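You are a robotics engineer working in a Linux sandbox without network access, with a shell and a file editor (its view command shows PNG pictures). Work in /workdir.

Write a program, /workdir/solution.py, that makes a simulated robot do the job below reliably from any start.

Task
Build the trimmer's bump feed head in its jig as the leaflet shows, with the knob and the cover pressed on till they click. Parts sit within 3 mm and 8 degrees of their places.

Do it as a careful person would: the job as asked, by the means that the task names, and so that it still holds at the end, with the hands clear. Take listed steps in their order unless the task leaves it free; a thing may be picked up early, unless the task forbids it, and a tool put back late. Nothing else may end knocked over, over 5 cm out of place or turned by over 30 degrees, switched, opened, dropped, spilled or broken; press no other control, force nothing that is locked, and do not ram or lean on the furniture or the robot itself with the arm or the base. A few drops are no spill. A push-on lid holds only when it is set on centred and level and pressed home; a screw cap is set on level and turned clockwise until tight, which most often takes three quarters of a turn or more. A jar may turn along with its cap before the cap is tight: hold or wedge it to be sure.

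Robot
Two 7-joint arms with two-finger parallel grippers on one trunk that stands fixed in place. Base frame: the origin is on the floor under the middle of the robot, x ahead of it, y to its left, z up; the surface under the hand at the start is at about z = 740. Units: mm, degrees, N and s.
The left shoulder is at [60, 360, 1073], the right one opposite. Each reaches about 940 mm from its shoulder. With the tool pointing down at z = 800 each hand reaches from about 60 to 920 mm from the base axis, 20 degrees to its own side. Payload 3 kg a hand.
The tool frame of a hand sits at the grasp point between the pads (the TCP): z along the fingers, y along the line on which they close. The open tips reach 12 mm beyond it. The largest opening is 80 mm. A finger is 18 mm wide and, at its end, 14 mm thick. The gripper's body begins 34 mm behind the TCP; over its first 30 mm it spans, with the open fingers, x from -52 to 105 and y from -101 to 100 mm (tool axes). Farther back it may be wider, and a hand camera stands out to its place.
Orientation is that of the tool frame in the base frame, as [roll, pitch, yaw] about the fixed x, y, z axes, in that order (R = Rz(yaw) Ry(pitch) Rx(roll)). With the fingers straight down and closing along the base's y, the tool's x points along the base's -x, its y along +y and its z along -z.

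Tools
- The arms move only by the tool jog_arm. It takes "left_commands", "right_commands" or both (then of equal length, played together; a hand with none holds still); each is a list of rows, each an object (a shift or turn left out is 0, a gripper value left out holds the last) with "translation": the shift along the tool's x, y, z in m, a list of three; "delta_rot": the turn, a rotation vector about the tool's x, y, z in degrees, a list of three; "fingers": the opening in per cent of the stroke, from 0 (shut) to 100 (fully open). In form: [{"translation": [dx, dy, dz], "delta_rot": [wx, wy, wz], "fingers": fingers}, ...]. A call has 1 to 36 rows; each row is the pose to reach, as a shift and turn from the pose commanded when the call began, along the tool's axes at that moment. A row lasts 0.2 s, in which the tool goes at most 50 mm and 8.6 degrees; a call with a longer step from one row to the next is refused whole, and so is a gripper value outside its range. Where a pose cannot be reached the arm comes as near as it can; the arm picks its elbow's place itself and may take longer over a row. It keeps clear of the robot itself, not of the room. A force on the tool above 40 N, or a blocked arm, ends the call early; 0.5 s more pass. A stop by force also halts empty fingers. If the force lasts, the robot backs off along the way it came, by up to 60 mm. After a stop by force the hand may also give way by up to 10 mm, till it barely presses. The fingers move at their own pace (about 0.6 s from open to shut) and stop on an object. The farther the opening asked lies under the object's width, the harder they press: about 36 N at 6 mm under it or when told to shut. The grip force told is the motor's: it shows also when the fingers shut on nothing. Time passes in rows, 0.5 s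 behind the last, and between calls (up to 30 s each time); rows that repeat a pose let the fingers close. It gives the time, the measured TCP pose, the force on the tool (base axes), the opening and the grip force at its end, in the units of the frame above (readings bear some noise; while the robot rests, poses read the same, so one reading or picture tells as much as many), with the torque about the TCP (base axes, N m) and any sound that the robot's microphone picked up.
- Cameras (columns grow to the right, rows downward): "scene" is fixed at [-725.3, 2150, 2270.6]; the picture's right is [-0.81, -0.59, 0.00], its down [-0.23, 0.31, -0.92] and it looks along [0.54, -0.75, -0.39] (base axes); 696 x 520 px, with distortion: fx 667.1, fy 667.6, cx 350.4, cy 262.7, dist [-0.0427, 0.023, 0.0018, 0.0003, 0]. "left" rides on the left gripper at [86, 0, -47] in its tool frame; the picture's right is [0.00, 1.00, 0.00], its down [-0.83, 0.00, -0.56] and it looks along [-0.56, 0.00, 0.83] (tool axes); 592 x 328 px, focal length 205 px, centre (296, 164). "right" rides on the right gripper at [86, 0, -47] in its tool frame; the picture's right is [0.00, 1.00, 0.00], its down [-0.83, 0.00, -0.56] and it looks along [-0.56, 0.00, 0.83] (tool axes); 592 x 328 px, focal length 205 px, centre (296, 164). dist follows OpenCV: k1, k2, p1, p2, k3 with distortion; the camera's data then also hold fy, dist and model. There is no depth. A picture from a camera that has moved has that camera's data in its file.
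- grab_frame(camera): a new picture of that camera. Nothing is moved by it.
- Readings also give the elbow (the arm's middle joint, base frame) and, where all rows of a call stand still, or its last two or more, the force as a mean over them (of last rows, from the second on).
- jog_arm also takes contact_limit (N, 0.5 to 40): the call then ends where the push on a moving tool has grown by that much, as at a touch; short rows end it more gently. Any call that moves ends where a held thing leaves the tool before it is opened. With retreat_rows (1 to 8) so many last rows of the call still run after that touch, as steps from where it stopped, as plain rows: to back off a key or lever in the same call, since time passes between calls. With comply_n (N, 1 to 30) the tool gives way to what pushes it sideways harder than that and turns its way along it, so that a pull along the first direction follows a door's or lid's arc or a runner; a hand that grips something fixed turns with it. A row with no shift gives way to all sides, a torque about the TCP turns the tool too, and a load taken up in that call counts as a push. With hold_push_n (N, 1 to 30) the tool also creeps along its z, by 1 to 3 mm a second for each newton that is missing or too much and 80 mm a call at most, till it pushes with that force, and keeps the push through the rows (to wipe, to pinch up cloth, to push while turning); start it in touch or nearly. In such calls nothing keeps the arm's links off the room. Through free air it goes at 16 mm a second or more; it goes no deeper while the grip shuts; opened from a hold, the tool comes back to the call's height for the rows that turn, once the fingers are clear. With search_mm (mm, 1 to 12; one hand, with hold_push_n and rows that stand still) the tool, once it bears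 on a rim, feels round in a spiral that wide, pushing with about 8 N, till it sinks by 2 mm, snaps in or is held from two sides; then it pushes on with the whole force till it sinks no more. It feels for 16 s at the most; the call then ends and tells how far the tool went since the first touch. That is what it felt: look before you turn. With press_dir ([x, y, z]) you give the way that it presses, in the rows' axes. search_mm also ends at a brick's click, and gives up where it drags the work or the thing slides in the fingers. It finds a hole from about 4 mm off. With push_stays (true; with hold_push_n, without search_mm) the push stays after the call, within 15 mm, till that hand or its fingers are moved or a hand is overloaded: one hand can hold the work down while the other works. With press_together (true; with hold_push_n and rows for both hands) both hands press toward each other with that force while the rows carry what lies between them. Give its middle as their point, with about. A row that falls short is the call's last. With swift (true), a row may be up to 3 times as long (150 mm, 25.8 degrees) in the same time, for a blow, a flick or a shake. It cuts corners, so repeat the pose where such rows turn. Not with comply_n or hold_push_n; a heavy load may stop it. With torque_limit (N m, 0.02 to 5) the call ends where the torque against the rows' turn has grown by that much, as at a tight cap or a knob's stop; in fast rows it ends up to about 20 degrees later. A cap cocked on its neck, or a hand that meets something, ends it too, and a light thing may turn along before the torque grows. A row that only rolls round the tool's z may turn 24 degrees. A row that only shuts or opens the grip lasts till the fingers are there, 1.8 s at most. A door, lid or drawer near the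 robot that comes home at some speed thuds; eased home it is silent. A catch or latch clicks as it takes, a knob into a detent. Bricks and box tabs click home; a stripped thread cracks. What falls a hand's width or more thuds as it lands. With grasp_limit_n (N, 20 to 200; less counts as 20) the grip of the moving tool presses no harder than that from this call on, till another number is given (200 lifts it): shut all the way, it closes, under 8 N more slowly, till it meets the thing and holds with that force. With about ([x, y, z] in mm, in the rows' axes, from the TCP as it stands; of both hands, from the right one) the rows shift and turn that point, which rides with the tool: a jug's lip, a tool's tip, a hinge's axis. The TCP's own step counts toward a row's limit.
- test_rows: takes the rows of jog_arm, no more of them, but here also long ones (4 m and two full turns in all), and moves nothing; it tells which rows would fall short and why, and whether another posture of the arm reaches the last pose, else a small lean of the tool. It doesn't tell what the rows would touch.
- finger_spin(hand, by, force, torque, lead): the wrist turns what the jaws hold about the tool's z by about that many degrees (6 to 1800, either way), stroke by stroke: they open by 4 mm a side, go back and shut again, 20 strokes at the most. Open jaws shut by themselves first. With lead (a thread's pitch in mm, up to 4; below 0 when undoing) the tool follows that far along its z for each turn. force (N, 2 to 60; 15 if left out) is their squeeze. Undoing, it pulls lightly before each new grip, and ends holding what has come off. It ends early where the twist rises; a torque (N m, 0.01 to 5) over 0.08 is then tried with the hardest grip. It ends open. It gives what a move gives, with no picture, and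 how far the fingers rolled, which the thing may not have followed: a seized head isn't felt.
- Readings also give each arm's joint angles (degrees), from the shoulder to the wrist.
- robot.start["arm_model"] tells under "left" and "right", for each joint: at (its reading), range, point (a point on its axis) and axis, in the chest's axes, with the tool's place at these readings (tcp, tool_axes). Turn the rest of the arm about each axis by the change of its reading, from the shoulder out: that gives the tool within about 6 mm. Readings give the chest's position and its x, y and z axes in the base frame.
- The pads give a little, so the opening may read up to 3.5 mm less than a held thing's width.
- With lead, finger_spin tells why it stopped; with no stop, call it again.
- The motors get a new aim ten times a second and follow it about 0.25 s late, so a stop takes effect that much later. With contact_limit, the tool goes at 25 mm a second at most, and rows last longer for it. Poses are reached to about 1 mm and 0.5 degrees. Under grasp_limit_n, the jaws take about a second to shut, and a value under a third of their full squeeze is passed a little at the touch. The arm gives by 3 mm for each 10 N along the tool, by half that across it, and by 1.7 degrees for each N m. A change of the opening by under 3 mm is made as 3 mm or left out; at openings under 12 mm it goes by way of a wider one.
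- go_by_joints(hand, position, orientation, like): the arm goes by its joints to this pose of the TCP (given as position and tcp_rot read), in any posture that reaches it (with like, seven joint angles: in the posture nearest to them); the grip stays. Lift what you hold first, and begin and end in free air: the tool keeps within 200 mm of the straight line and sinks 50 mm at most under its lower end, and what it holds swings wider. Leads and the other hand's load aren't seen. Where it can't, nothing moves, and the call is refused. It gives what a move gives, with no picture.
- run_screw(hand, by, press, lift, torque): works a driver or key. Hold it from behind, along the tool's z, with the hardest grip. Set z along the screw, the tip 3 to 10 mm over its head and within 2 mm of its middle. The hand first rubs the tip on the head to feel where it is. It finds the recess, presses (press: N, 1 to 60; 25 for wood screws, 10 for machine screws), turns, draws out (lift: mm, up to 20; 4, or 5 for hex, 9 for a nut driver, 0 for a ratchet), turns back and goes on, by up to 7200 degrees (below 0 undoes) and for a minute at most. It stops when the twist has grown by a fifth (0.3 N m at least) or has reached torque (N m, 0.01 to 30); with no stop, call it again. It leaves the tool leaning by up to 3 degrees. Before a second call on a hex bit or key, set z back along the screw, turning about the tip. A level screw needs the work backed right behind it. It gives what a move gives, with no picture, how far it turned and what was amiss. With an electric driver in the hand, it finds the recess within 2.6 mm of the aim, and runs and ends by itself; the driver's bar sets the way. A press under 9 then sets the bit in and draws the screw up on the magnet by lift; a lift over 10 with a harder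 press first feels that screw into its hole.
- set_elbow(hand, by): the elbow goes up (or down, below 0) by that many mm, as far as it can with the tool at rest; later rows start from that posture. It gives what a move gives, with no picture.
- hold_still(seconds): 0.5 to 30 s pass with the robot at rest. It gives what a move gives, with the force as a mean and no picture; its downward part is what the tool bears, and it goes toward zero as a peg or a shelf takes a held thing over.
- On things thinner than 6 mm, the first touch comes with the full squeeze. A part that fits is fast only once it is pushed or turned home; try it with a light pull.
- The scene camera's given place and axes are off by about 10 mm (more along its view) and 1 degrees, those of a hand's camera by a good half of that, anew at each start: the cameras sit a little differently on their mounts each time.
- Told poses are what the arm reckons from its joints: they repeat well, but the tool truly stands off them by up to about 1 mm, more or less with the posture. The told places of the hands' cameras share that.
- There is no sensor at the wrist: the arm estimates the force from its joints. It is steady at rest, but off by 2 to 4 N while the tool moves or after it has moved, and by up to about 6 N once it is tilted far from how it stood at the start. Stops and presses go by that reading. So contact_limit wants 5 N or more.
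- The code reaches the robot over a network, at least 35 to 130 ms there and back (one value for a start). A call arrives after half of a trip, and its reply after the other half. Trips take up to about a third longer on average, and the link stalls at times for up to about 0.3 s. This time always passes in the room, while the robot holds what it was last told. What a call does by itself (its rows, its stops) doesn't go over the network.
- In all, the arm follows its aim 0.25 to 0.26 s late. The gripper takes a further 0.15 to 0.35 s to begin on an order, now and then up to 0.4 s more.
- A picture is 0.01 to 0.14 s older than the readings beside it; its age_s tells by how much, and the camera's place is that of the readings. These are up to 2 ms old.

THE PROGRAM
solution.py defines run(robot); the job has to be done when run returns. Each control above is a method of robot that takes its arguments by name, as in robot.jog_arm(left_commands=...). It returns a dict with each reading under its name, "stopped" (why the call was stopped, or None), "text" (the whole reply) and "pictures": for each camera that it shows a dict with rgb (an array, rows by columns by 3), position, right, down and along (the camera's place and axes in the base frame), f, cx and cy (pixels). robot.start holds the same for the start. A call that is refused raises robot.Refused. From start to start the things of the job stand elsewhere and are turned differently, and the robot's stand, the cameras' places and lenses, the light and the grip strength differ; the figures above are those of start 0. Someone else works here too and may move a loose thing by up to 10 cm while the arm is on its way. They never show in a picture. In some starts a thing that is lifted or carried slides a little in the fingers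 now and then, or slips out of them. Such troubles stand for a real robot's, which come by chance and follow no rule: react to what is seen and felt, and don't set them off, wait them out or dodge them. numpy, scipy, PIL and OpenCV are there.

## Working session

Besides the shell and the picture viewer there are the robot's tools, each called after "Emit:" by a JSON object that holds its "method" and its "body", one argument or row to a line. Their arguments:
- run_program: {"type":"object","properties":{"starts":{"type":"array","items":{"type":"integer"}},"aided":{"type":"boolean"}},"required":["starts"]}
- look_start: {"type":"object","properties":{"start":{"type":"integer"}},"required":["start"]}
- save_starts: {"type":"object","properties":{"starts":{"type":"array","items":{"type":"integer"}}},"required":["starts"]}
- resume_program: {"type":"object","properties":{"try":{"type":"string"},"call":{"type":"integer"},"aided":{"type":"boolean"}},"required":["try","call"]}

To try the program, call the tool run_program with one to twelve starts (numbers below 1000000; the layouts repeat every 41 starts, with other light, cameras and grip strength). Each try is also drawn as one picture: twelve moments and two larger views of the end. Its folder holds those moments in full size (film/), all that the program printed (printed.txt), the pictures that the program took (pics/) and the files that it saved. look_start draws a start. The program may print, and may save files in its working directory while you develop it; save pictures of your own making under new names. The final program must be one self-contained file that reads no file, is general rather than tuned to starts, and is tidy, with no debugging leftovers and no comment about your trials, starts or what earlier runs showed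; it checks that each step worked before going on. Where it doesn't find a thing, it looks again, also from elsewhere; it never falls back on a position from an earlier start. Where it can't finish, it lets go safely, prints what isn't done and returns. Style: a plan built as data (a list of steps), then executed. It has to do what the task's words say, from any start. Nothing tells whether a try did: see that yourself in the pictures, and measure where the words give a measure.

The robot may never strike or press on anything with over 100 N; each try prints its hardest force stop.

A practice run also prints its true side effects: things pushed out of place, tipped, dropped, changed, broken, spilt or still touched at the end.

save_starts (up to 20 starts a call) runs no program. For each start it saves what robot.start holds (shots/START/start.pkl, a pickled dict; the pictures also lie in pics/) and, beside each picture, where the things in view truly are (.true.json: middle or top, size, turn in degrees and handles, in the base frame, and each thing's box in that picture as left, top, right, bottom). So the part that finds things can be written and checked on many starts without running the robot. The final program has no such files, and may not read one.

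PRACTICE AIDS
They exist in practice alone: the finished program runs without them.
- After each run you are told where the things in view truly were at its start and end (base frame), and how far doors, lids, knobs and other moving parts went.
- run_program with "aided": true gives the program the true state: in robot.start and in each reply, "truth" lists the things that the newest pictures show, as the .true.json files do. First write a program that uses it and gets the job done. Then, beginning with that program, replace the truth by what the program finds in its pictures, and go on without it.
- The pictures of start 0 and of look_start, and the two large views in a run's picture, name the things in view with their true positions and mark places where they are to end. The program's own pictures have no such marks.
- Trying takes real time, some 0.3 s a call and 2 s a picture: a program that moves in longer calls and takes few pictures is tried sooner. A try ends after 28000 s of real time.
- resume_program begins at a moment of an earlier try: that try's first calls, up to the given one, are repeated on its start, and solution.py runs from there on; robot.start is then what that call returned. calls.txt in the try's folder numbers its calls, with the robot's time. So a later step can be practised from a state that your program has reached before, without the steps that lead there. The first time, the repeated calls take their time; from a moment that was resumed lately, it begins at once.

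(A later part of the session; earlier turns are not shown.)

View /workdir/pics/s2999.png

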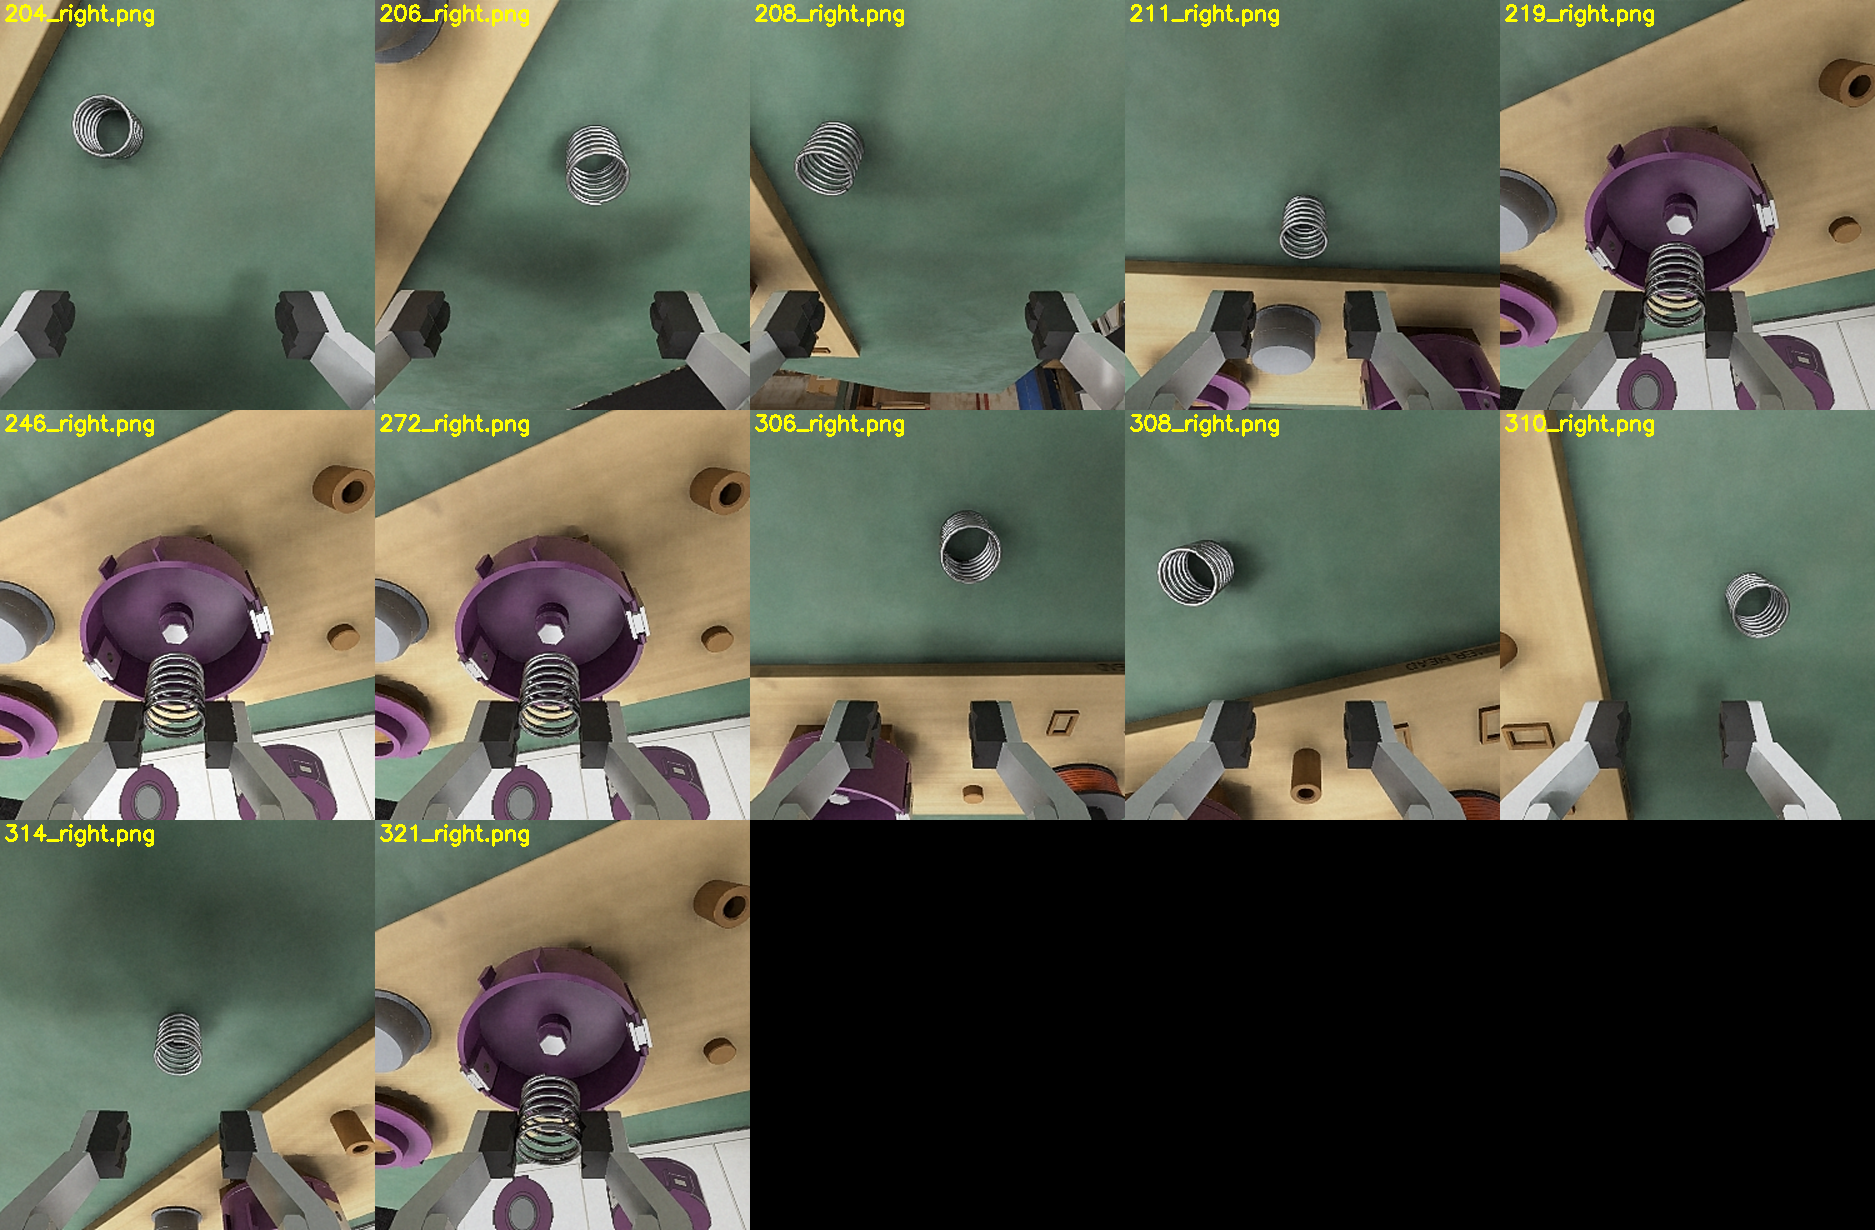

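Emit:
{"method": "run_program", "body": {
  "starts": [3005,3007,3009,3011,3012,3015,3017,3019,3022,3025,3030,3032]
}}

```text
start 3005: the program ran to its end; ended at 556 s after 327 calls; force stops 0; side effects: none; picture: runs/040_start3005/film.png
truly, at the start (base frame, mm): arbor bolt middle [703.0, -190.0, 770.0], turned -37.0 degrees; line eyelet middle [641.0, 42.0, 763.0], turned 37.0 degrees; line eyelet middle [763.0, 158.0, 763.0], turned 10.0 degrees; bump spring middle [521.0, 106.0, 753.0], turned 165.0 degrees; wound line spool middle [700.0, 110.0, 772.0], turned -90.0 degrees; bump knob middle [551.0, -29.0, 763.0], turned 9.0 degrees; trimmer head cover middle [617.0, -247.0, 768.0], turned 170.0 degrees; trimmer head housing middle [645.0, -70.0, 776.0], turned -90.0 degrees; trimmer head kit board middle [665.0, -70.0, 758.0], turned -90.0 degrees; orange t-shirt middle [634.0, -472.0, 777.0], its own corners (two of the hem, then the upper outer ends) [[562.0, -471.0, 741.0], [633.0, -458.0, 742.0], [686.0, -561.0, 741.0], [585.0, -398.0, 742.0]], the middle of its top edge [723.0, -483.0, 745.0], 18% lying open
truly, at the end (base frame, mm): line eyelet middle [641.0, -25.0, 789.0], turned -89.0 degrees; line eyelet middle [643.0, -113.0, 789.0], turned 91.0 degrees; wound line spool middle [643.0, -69.0, 792.0], turned -88.0 degrees; bump knob middle [643.0, -69.0, 809.0], turned -109.0 degrees; trimmer head cover middle [642.0, -69.0, 799.0], turned 92.0 degrees; orange t-shirt middle [634.0, -472.0, 777.0], its own corners (two of the hem, then the upper outer ends) [[562.0, -471.0, 741.0], [633.0, -458.0, 742.0], [686.0, -561.0, 741.0], [585.0, -398.0, 742.0]], the middle of its top edge [723.0, -483.0, 745.0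], 18% lying open; trimmer head housing middle [642.0, -69.0, 776.0], turned -89.0 degrees; trimmer head kit board middle [662.0, -69.0, 758.0], turned -90.0 degrees
To press the knob on, it tries again: the knob is no longer where it was.

start 3007: the program ran to its end; ended at 574 s after 319 calls; force stops 0; side effects: none; picture: runs/040_start3007/film.png
truly, at the start (base frame, mm): arbor bolt middle [581.0, -11.0, 756.0], turned 153.0 degrees; line eyelet middle [594.0, 114.0, 749.0], turned 35.0 degrees; line eyelet middle [718.0, 157.0, 763.0], turned -48.0 degrees; bump spring middle [798.0, -48.0, 767.0], turned 140.0 degrees; wound line spool middle [587.0, 192.0, 766.0], turned 114.0 degrees; bump knob middle [626.0, -164.0, 767.0], turned -30.0 degrees; trimmer head cover middle [745.0, -150.0, 769.0], turned -90.0 degrees; trimmer head housing middle [695.0, 30.0, 776.0], turned -90.0 degrees; orange t-shirt middle [684.0, -372.0, 777.0], its own corners (two of the hem, then the upper outer ends) [[613.0, -371.0, 741.0], [683.0, -358.0, 742.0], [736.0, -461.0, 741.0], [635.0, -297.0, 742.0]], the middle of its top edge [773.0, -383.0, 745.0], 18% lying open; trimmer head kit board middle [715.0, 30.0, 758.0], turned -90.0 degrees
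truly, at the end (base frame, mm): line eyelet middle [695.0, -14.0, 789.0], turned 90.0 degrees; line eyelet middle [695.0, 74.0, 789.0], turned 90.0 degrees; bump spring middle [696.0, 30.0, 783.0], turned -64.0 degrees; wound line spool middle [696.0, 29.0, 792.0], turned -105.0 degrees; bump knob middle [696.0, 29.0, 809.0], turned -31.0 degrees; trimmer head cover middle [695.0, 30.0, 799.0], turned -91.0 degrees; orange t-shirt middle [684.0, -372.0, 777.0], its own corners (two of the hem, then the upper outer ends) [[613.0, -371.0, 741.0], [683.0, -358.0, 742.0], [736.0, -461.0, 741.0], [635.0, -297.0, 742.0]], the middle of its top edge [773.0, -383.0, 745.0], 18% lying open
To put the spring over the boss, it tries again: the spring is no longer where it was.

start 3009: the program ran to its end; ended at 456 s after 252 calls; force stops 0; side effects: none; picture: runs/040_start3009/film.png
truly, at the start (base frame, mm): arbor bolt middle [484.0, -178.0, 756.0], turned 6.0 degrees; line eyelet middle [519.0, 73.0, 763.0], turned 38.0 degrees; line eyelet middle [470.0, 92.0, 749.0], turned 57.0 degrees; bump spring middle [525.0, 37.0, 767.0], turned -90.0 degrees; wound line spool middle [610.0, 44.0, 772.0], turned 113.0 degrees; bump knob middle [481.0, -73.0, 753.0], turned -170.0 degrees; trimmer head cover middle [550.0, -281.0, 760.0], turned 104.0 degrees; orange t-shirt middle [584.0, -472.0, 777.0], its own corners (two of the hem, then the upper outer ends) [[512.0, -471.0, 741.0], [583.0, -458.0, 742.0], [636.0, -561.0, 741.0], [535.0, -398.0, 742.0]], the middle of its top edge [673.0, -483.0, 745.0], 18% lying open; trimmer head housing middle [595.0, -70.0, 776.0], turned -90.0 degrees; bump feed head leaflet middle [878.0, -58.0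, 873.0], turned -86.0 degrees; trimmer head kit board middle [615.0, -70.0, 758.0], turned -90.0 degrees
truly, at the end (base frame, mm): line eyelet middle [595.0, -114.0, 789.0], turned -90.0 degrees; line eyelet middle [596.0, -26.0, 789.0], turned -90.0 degrees; bump spring middle [595.0, -70.0, 783.0], turned 91.0 degrees; wound line spool middle [596.0, -71.0, 792.0], turned 32.0 degrees; bump knob middle [596.0, -71.0, 809.0], turned 151.0 degrees; trimmer head cover middle [595.0, -70.0, 799.0], turned 89.0 degrees; orange t-shirt middle [584.0, -472.0, 777.0], its own corners (two of the hem, then the upper outer ends) [[512.0, -471.0, 741.0], [583.0, -458.0, 742.0], [636.0, -561.0, 741.0], [535.0, -398.0, 742.0]], the middle of its top edge [673.0, -483.0, 745.0], 18% lying open; trimmer head housing middle [595.0, -70.0, 776.0], turned -90.0 degrees; trimmer head kit board middle [615.0, -70.0, 758.0], turned -90.0 degrees

start 3011: the program ran to its end; ended at 568 s after 308 calls; force stops 0; side effects: none; picture: runs/040_start3011/film.png
truly, at the start (base frame, mm): arbor bolt middle [660.0, -74.0, 756.0], turned 37.0 degrees; line eyelet middle [881.0, -68.0, 749.0], turned 94.0 degrees; line eyelet middle [713.0, 245.0, 744.0], turned -122.0 degrees; bump spring middle [839.0, 111.0, 767.0], turned 149.0 degrees; wound line spool middle [770.0, 201.0, 772.0], turned -179.0 degrees; bump knob middle [628.0, 24.0, 753.0], turned 89.0 degrees; trimmer head cover middle [714.0, -180.0, 767.0], turned -152.0 degrees; trimmer head housing middle [745.0, -20.0, 776.0], turned -90.0 degrees; trimmer head kit board middle [765.0, -20.0, 758.0], turned -90.0 degrees; orange t-shirt middle [734.0, -422.0, 777.0], its own corners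 (two of the hem, then the upper outer ends) [[663.0, -421.0, 741.0], [733.0, -408.0, 742.0], [786.0, -511.0, 741.0], [685.0, -347.0, 742.0]], the middle of its top edge [823.0, -433.0, 745.0], 18% lying open
truly, at the end (base frame, mm): line eyelet middle [745.0, -64.0, 789.0], turned -90.0 degrees; line eyelet middle [745.0, 24.0, 789.0], turned -90.0 degrees; wound line spool middle [746.0, -20.0, 792.0], turned -119.0 degrees; bump knob middle [746.0, -20.0, 809.0], turned 90.0 degrees; trimmer head cover middle [745.0, -20.0, 799.0], turned -89.0 degrees; orange t-shirt middle [734.0, -422.0, 777.0], its own corners (two of the hem, then the upper outer ends) [[663.0, -421.0, 741.0], [733.0, -408.0, 742.0], [786.0, -511.0, 741.0], [685.0, -347.0, 742.0]], the middle of its top edge [823.0, -433.0, 745.0], 18% lying open

start 3012: the program ran to its end; ended at 652 s after 360 calls; force stops 0; side effects: none; picture: runs/040_start3012/film.png
truly, at the start (base frame, mm): arbor bolt middle [836.0, 73.0, 770.0], turned 116.0 degrees; line eyelet middle [691.0, -70.0, 744.0], turned -86.0 degrees; line eyelet middle [695.0, 41.0, 744.0], turned 68.0 degrees; bump spring middle [823.0, 151.0, 767.0], turned 108.0 degrees; wound line spool middle [670.0, 110.0, 758.0], turned -153.0 degrees; bump knob middle [729.0, -209.0, 767.0], turned -132.0 degrees; trimmer head cover middle [845.0, -250.0, 769.0], turned -90.0 degrees
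truly, at the end (base frame, mm): line eyelet middle [795.0, -114.0, 789.0], turned -90.0 degrees; wound line spool middle [795.0, -70.0, 792.0], turned 26.0 degrees; bump knob middle [795.0, -70.0, 809.0], turned -152.0 degrees; trimmer head cover middle [795.0, -70.0, 799.0], turned -90.0 degrees; orange t-shirt middle [784.0, -472.0, 777.0], its own corners (two of the hem, then the upper outer ends) [[713.0, -471.0, 741.0], [783.0, -458.0, 742.0], [836.0, -561.0, 741.0], [735.0, -397.0, 742.0]], the middle of its top edge [873.0, -483.0, 745.0], 18% lying open

start 3015: the program ran to its end; ended at 634 s after 382 calls; force stops 0; side effects: none; picture: runs/040_start3015/film.png
truly, at the start (base frame, mm): arbor bolt middle [697.0, 107.0, 770.0], turned -14.0 degrees; line eyelet middle [825.0, 144.0, 749.0], turned -129.0 degrees; line eyelet middle [808.0, 253.0, 763.0], turned 53.0 degrees; bump spring middle [579.0, -75.0, 753.0], turned 96.0 degrees; wound line spool middle [572.0, 247.0, 758.0], turned -151.0 degrees; bump knob middle [773.0, 167.0, 767.0], turned 2.0 degrees; trimmer head cover middle [745.0, -150.0, 769.0], turned -90.0 degrees; orange t-shirt middle [684.0, -372.0, 777.0], its own corners (two of the hem, then the upper outer ends) [[613.0, -371.0, 741.0], [683.0, -358.0, 742.0], [736.0, -461.0, 741.0], [635.0, -297.0, 742.0]], the middle of its top edge [773.0, -383.0, 745.0], 18% lying open; trimmer head housing middle [695.0, 30.0, 776.0], turned -90.0 degrees; trimmer head kit board middle [715.0, 30.0, 758.0], turned -90.0 degrees
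truly, at the end (base frame, mm): line eyelet middle [695.0, -14.0, 789.0], turned 90.0 degrees; line eyelet middle [696.0, 74.0, 789.0], turned -89.0 degrees; wound line spool middle [696.0, 30.0, 792.0], turned 39.0 degrees; bump knob middle [696.0, 30.0, 809.0], turned 126.0 degrees; trimmer head cover middle [695.0, 30.0, 799.0], turned 90.0 degrees; orange t-shirt middle [684.0, -372.0, 777.0], its own corners (two of the hem, then the upper outer ends) [[613.0, -371.0, 741.0], [683.0, -358.0, 742.0], [736.0, -461.0, 741.0], [635.0, -297.0, 742.0]], the middle of its top edge [773.0, -383.0, 745.0], 18% lying open
To put the spring over the boss, it tries again: the right arm did not get where it was sent: stopped (right hand): the held thing left the tool; the commanded pose is now the measured one.
To put the spool in, it tries again: the left arm did not get where it was sent: stopped (left hand): the held thing left the tool; the commanded pose is now the measured one.

start 3017: the program ran to its end; ended at 474 s after 270 calls; force stops 0; side effects: none; picture: runs/040_start3017/film.png
truly, at the start (base frame, mm): arbor bolt middle [563.0, -197.0, 756.0], turned 151.0 degrees; line eyelet middle [783.0, 100.0, 763.0], turned 33.0 degrees; line eyelet middle [663.0, 1.0, 763.0], turned -173.0 degrees; bump spring middle [800.0, -225.0, 767.0], turned 99.0 degrees; wound line spool middle [584.0, 50.0, 766.0], turned -29.0 degrees; bump knob middle [595.0, -68.0, 761.0], turned 38.0 degrees; trimmer head cover middle [655.0, -290.0, 767.0], turned -14.0 degrees; trimmer head housing middle [695.0, -120.0, 776.0], turned -90.0 degrees; trimmer head kit board middle [715.0, -120.0, 758.0], turned -90.0 degrees; orange t-shirt middle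 [684.0, -522.0, 777.0], its own corners (two of the hem, then the upper outer ends) [[612.0, -521.0, 741.0], [683.0, -508.0, 742.0], [736.0, -611.0, 741.0], [635.0, -448.0, 742.0]], the middle of its top edge [773.0, -533.0, 745.0], 18% lying open
truly, at the end (base frame, mm): line eyelet middle [696.0, -164.0, 789.0], turned 91.0 degrees; line eyelet middle [695.0, -76.0, 789.0], turned 91.0 degrees; wound line spool middle [696.0, -120.0, 792.0], turned 52.0 degrees; bump knob middle [696.0, -120.0, 809.0], turned 55.0 degrees; trimmer head cover middle [695.0, -120.0, 799.0], turned -89.0 degrees; orange t-shirt middle [684.0, -522.0, 777.0], its own corners (two of the hem, then the upper outer ends) [[612.0, -521.0, 741.0], [683.0, -508.0, 742.0], [736.0, -611.0, 741.0], [635.0, -448.0, 742.0]], the middle of its top edge [773.0, -533.0, 745.0], 18% lying open; trimmer head housing middle [695.0, -120.0, 776.0], turned -89.0 degrees; trimmer head kit board middle [715.0, -120.0, 758.0], turned -90.0 degrees

start 3019: the program ran to its end; ended at 431 s after 260 calls; force stops 0; side effects: none; picture: runs/040_start3019/film.png
truly, at the start (base frame, mm): arbor bolt middle [626.0, 106.0, 770.0], turned -63.0 degrees; line eyelet middle [752.0, -48.0, 763.0], turned 88.0 degrees; line eyelet middle [576.0, 113.0, 749.0], turned -146.0 degrees; bump spring middle [752.0, 162.0, 767.0], turned 101.0 degrees; wound line spool middle [568.0, 207.0, 758.0], turned 33.0 degrees; bump knob middle [573.0, -67.0, 753.0], turned 13.0 degrees; trimmer head cover middle [745.0, -150.0, 769.0], turned -90.0 degrees; trimmer head housing middle [695.0, 30.0, 776.0], turned -90.0 degrees; orange t-shirt middle [684.0, -372.0, 777.0], its own corners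 (two of the hem, then the upper outer ends) [[613.0, -371.0, 741.0], [683.0, -358.0, 742.0], [736.0, -461.0, 741.0], [635.0, -297.0, 742.0]], the middle of its top edge [773.0, -383.0, 745.0], 18% lying open; trimmer head kit board middle [715.0, 30.0, 758.0], turned -90.0 degrees
truly, at the end (base frame, mm): line eyelet middle [695.0, 74.0, 789.0], turned -90.0 degrees; line eyelet middle [695.0, -14.0, 789.0], turned -90.0 degrees; wound line spool middle [696.0, 31.0, 792.0], turned -6.0 degrees; bump knob middle [696.0, 31.0, 809.0], turned -26.0 degrees; trimmer head cover middle [695.0, 30.0, 799.0], turned -91.0 degrees; orange t-shirt middle [684.0, -372.0, 777.0], its own corners (two of the hem, then the upper outer ends) [[613.0, -371.0, 741.0], [683.0, -358.0, 742.0], [736.0, -461.0, 741.0], [635.0, -297.0, 742.0]], the middle of its top edge [773.0, -383.0, 745.0], 18% lying open

start 3022: the program ran to its end; ended at 479 s after 264 calls; force stops 0; side effects: none; picture: runs/040_start3022/film.png
truly, at the start (base frame, mm): arbor bolt middle [676.0, 159.0, 770.0], turned 137.0 degrees; line eyelet middle [675.0, 242.0, 763.0], turned 12.0 degrees; line eyelet middle [642.0, 263.0, 749.0], turned 17.0 degrees; bump spring middle [738.0, 139.0, 767.0], turned -123.0 degrees; wound line spool middle [800.0, 210.0, 772.0], turned -90.0 degrees; bump knob middle [668.0, -75.0, 767.0], turned 38.0 degrees; trimmer head cover middle [708.0, -200.0, 760.0], turned 179.0 degrees; trimmer head housing middle [745.0, 30.0, 776.0], turned -90.0 degrees; trimmer head kit board middle [765.0, 30.0, 758.0], turned -90.0 degrees; orange t-shirt middle [734.0, -372.0, 777.0], its own corners (two of the hem, then the upper outer ends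) [[663.0, -371.0, 741.0], [733.0, -358.0, 742.0], [786.0, -461.0, 741.0], [685.0, -297.0, 742.0]], the middle of its top edge [823.0, -383.0, 745.0], 18% lying open
truly, at the end (base frame, mm): line eyelet middle [744.0, 74.0, 789.0], turned -90.0 degrees; line eyelet middle [744.0, -14.0, 789.0], turned 90.0 degrees; wound line spool middle [744.0, 31.0, 792.0], turned -30.0 degrees; bump knob middle [744.0, 31.0, 809.0], turned -68.0 degrees; trimmer head cover middle [743.0, 30.0, 799.0], turned -90.0 degrees; orange t-shirt middle [734.0, -372.0, 777.0], its own corners (two of the hem, then the upper outer ends) [[663.0, -371.0, 741.0], [733.0, -358.0, 742.0], [786.0, -461.0, 741.0], [685.0, -297.0, 742.0]], the middle of its top edge [823.0, -383.0, 745.0], 18% lying open

start 3025: the program ran to its end; ended at 607 s after 326 calls; force stops 0; side effects: none; picture: runs/040_start3025/film.png
truly, at the start (base frame, mm): arbor bolt middle [616.0, 201.0, 770.0], turned -170.0 degrees; line eyelet middle [599.0, 98.0, 749.0], turned -133.0 degrees; line eyelet middle [599.0, -71.0, 744.0], turned 44.0 degrees; bump spring middle [602.0, -19.0, 753.0], turned 25.0 degrees; wound line spool middle [750.0, 160.0, 772.0], turned -90.0 degrees; bump knob middle [583.0, -128.0, 753.0], turned 22.0 degrees; trimmer head cover middle [745.0, -200.0, 769.0], turned -90.0 degrees; orange t-shirt middle [684.0, -422.0, 777.0], its own corners (two of the hem, then the upper outer ends) [[612.0, -421.0, 741.0], [683.0, -408.0, 742.0], [736.0, -511.0, 741.0], [635.0, -348.0, 742.0]], the middle of its top edge [773.0, -433.0, 745.0], 18% lying open; trimmer head housing middle [695.0, -20.0, 776.0], turned -90.0 degrees; trimmer head kit board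 middle [715.0, -20.0, 758.0], turned -90.0 degrees
truly, at the end (base frame, mm): line eyelet middle [694.0, -64.0, 789.0], turned -91.0 degrees; line eyelet middle [696.0, 24.0, 789.0], turned -91.0 degrees; wound line spool middle [696.0, -20.0, 792.0], turned 29.0 degrees; bump knob middle [696.0, -20.0, 809.0], turned -79.0 degrees; trimmer head cover middle [695.0, -20.0, 799.0], turned -91.0 degrees; orange t-shirt middle [684.0, -422.0, 777.0], its own corners (two of the hem, then the upper outer ends) [[612.0, -421.0, 741.0], [683.0, -408.0, 742.0], [736.0, -511.0, 741.0], [635.0, -348.0, 742.0]], the middle of its top edge [773.0, -433.0, 745.0], 18% lying open

start 3030: the program ran to its end; ended at 474 s after 279 calls; force stops 0; side effects: none; picture: runs/040_start3030/film.png
truly, at the start (base frame, mm): arbor bolt middle [683.0, 179.0, 770.0], turned -76.0 degrees; line eyelet middle [828.0, 254.0, 749.0], turned -159.0 degrees; line eyelet middle [780.0, 185.0, 763.0], turned -75.0 degrees; bump spring middle [568.0, 148.0, 753.0], turned -107.0 degrees; wound line spool middle [582.0, 258.0, 766.0], turned 73.0 degrees; bump knob middle [582.0, -36.0, 753.0], turned -117.0 degrees; trimmer head cover middle [745.0, -150.0, 769.0], turned -90.0 degrees; trimmer head housing middle [695.0, 30.0, 776.0], turned -90.0 degrees; trimmer head kit board middle [715.0, 30.0, 758.0], turned -90.0 degrees; orange t-shirt middle [684.0, -372.0, 777.0], its own corners (two of the hem, then the upper outer ends) [[613.0, -371.0, 741.0], [683.0, -358.0, 742.0], [736.0, -461.0, 741.0], [635.0, -298.0, 742.0]], the middle of its top edge [773.0, -383.0, 745.0], 18% lying open
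truly, at the end (base frame, mm): line eyelet middle [693.0, 75.0, 789.0], turned 90.0 degrees; line eyelet middle [692.0, -13.0, 789.0], turned -90.0 degrees; wound line spool middle [693.0, 31.0, 792.0], turned 116.0 degrees; bump knob middle [693.0, 31.0, 809.0], turned 84.0 degrees; trimmer head cover middle [692.0, 31.0, 799.0], turned -90.0 degrees; orange t-shirt middle [684.0, -372.0, 777.0], its own corners (two of the hem, then the upper outer ends) [[613.0, -371.0, 741.0], [683.0, -358.0, 742.0], [736.0, -461.0, 741.0], [635.0, -298.0, 742.0]], the middle of its top edge [773.0, -383.0, 745.0], 18% lying open

start 3032: the program ran to its end; ended at 514 s after 295 calls; force stops 0; side effects: none; picture: runs/040_start3032/film.png
truly, at the start (base frame, mm): arbor bolt middle [770.0, 131.0, 770.0], turned 86.0 degrees; line eyelet middle [592.0, 72.0, 749.0], turned -89.0 degrees; line eyelet middle [581.0, -64.0, 749.0], turned -107.0 degrees; bump spring middle [634.0, -144.0, 767.0], turned 141.0 degrees; wound line spool middle [565.0, 152.0, 758.0], turned -90.0 degrees; bump knob middle [593.0, -7.0, 761.0], turned 26.0 degrees; trimmer head cover middle [745.0, -200.0, 769.0], turned -90.0 degrees; orange t-shirt middle [684.0, -422.0, 777.0], its own corners (two of the hem, then the upper outer ends) [[612.0, -421.0, 741.0], [683.0, -408.0, 742.0], [736.0, -511.0, 741.0], [635.0, -348.0, 742.0]], the middle of its top edge [773.0, -433.0, 745.0], 18% lying open; trimmer head housing middle [695.0, -20.0, 776.0], turned -90.0 degrees; trimmer head kit board middle [715.0, -20.0, 758.0], turned -90.0 degrees
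truly, at the end (base frame, mm): line eyelet middle [694.0, -64.0, 789.0], turned -91.0 degrees; line eyelet middle [693.0, 24.0, 789.0], turned 90.0 degrees; wound line spool middle [695.0, -20.0, 792.0], turned 90.0 degrees; bump knob middle [695.0, -20.0, 809.0], turned 105.0 degrees; trimmer head cover middle [694.0, -20.0, 799.0], turned -90.0 degrees; orange t-shirt middle [684.0, -422.0, 777.0], its own corners (two of the hem, then the upper outer ends) [[612.0, -421.0, 741.0], [683.0, -408.0, 742.0], [736.0, -511.0, 741.0], [635.0, -348.0, 742.0]], the middle of its top edge [773.0, -433.0, 745.0], 18% lying open
```

```bash
cd /workdir && python3 - <<'E'
import re
s=open('dev/check.py').read()
s=re.sub(r'H=\{.*\}','H={3005:(643,-69),3007:(695,30),3009:(595,-70),3011:(745,-20),3012:(795,-70),3015:(695,30),3017:(695,-120),3019:(695,30),3022:(744,30),3025:(695,-20),3030:(694,30),3032:(695,-20)}',s).replace('%5','%4').replace('i+5','i+4').replace(',5)]',',4)]')
open('dev/check.py','w').write(s)
E
python3 dev/check.py >/dev/null; cmp solution.py runs/040_start3032/solution.py && cmp solution.py runs/038_start3001/solution.py && echo same; python3 dev/lint.py; grep -n "#" solution.py | grep -i -E "start|trial|run |earlier" ; cat runs/03[89]_*/printed.txt runs/040_*/printed.txt | sort | uniq -c
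```

```text
same
      1 To press the knob on, it tries again: the knob is no longer where it was.
      2 To put an eyelet into the left slot, it tries again: no grip is found for the eyelet.
      1 To put an eyelet into the right slot, it tries again: no grip is found for the eyelet.
      1 To put an eyelet into the right slot, it tries again: the left arm did not get where it was sent: stopped (left hand): the held thing left the tool; the commanded pose is now the measured one.
      1 To put an eyelet into the right slot, it tries again: the right arm did not get where it was sent: stopped (right hand): the held thing left the tool; the commanded pose is now the measured one.
      1 To put the spool in, it tries again: stopped in row 4 (right hand): the held thing left the tool; the commanded pose is now the measured one.
      2 To put the spool in, it tries again: the left arm did not get where it was sent: stopped (left hand): the held thing left the tool; the commanded pose is now the measured one.
      1 To put the spring over the boss, it tries again: the right arm did not get where it was sent: stopped (right hand): the held thing left the tool; the commanded pose is now the measured one.
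      1 To put the spring over the boss, it tries again: the spring does not go in.
      1 To put the spring over the boss, it tries again: the spring is no longer where it was.
```

View /workdir/pics/check_inside.png

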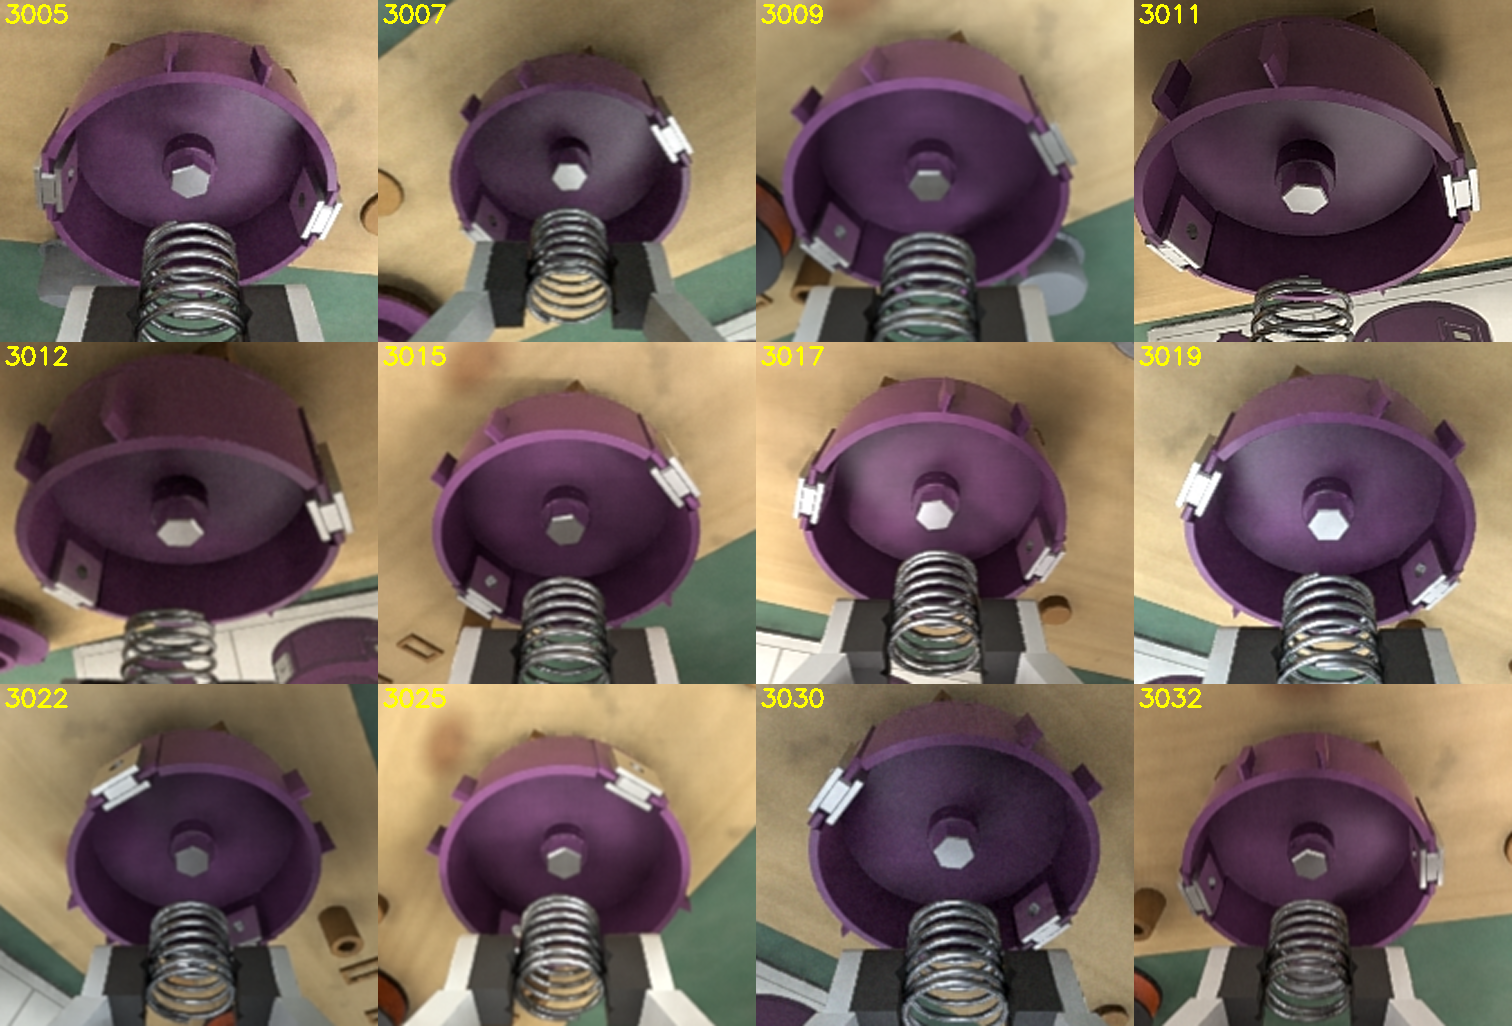

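View /workdir/runs/040_start3012/film.png

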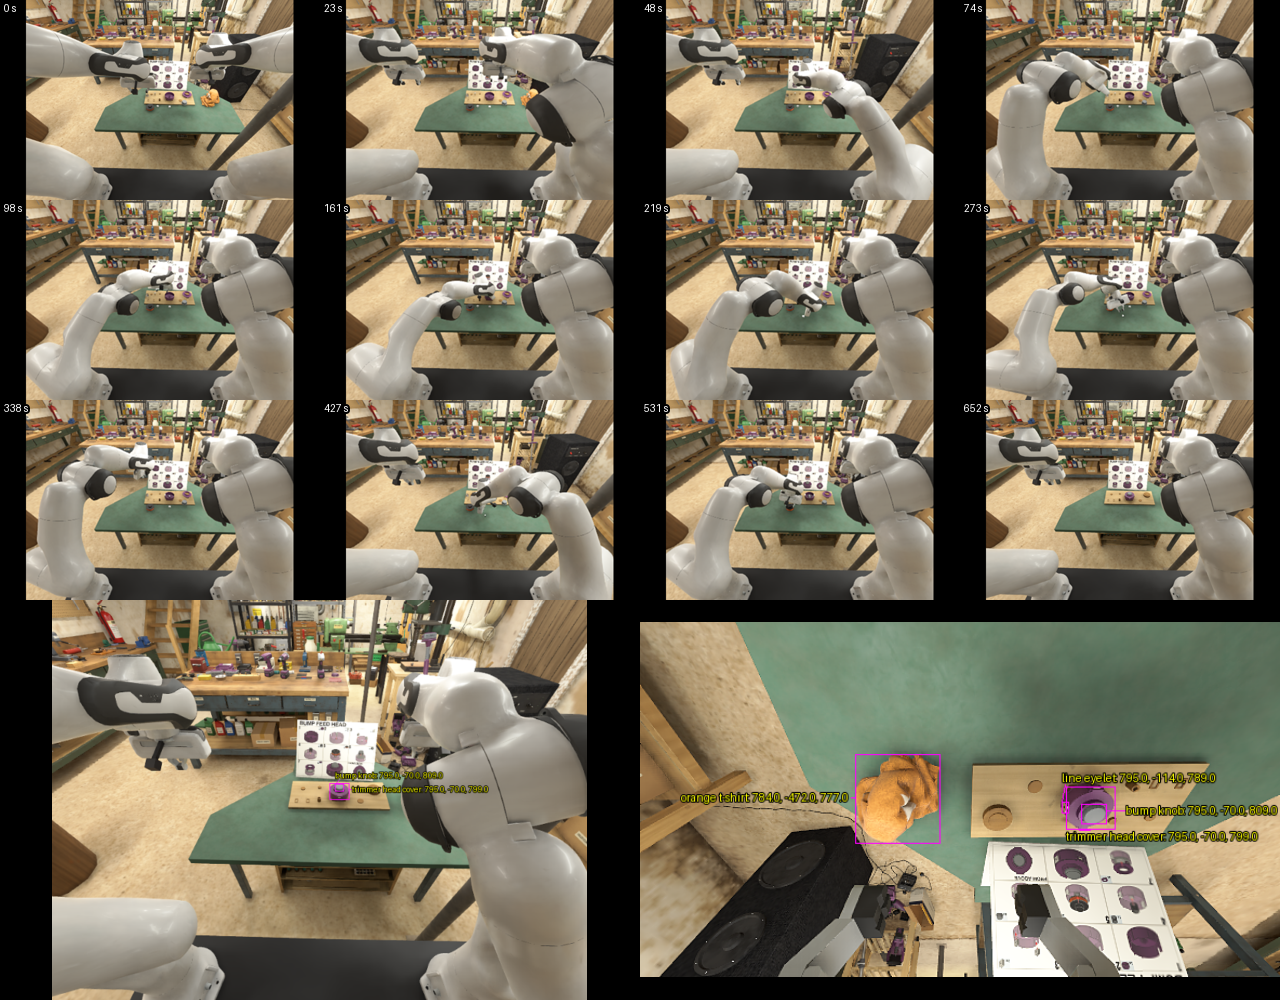

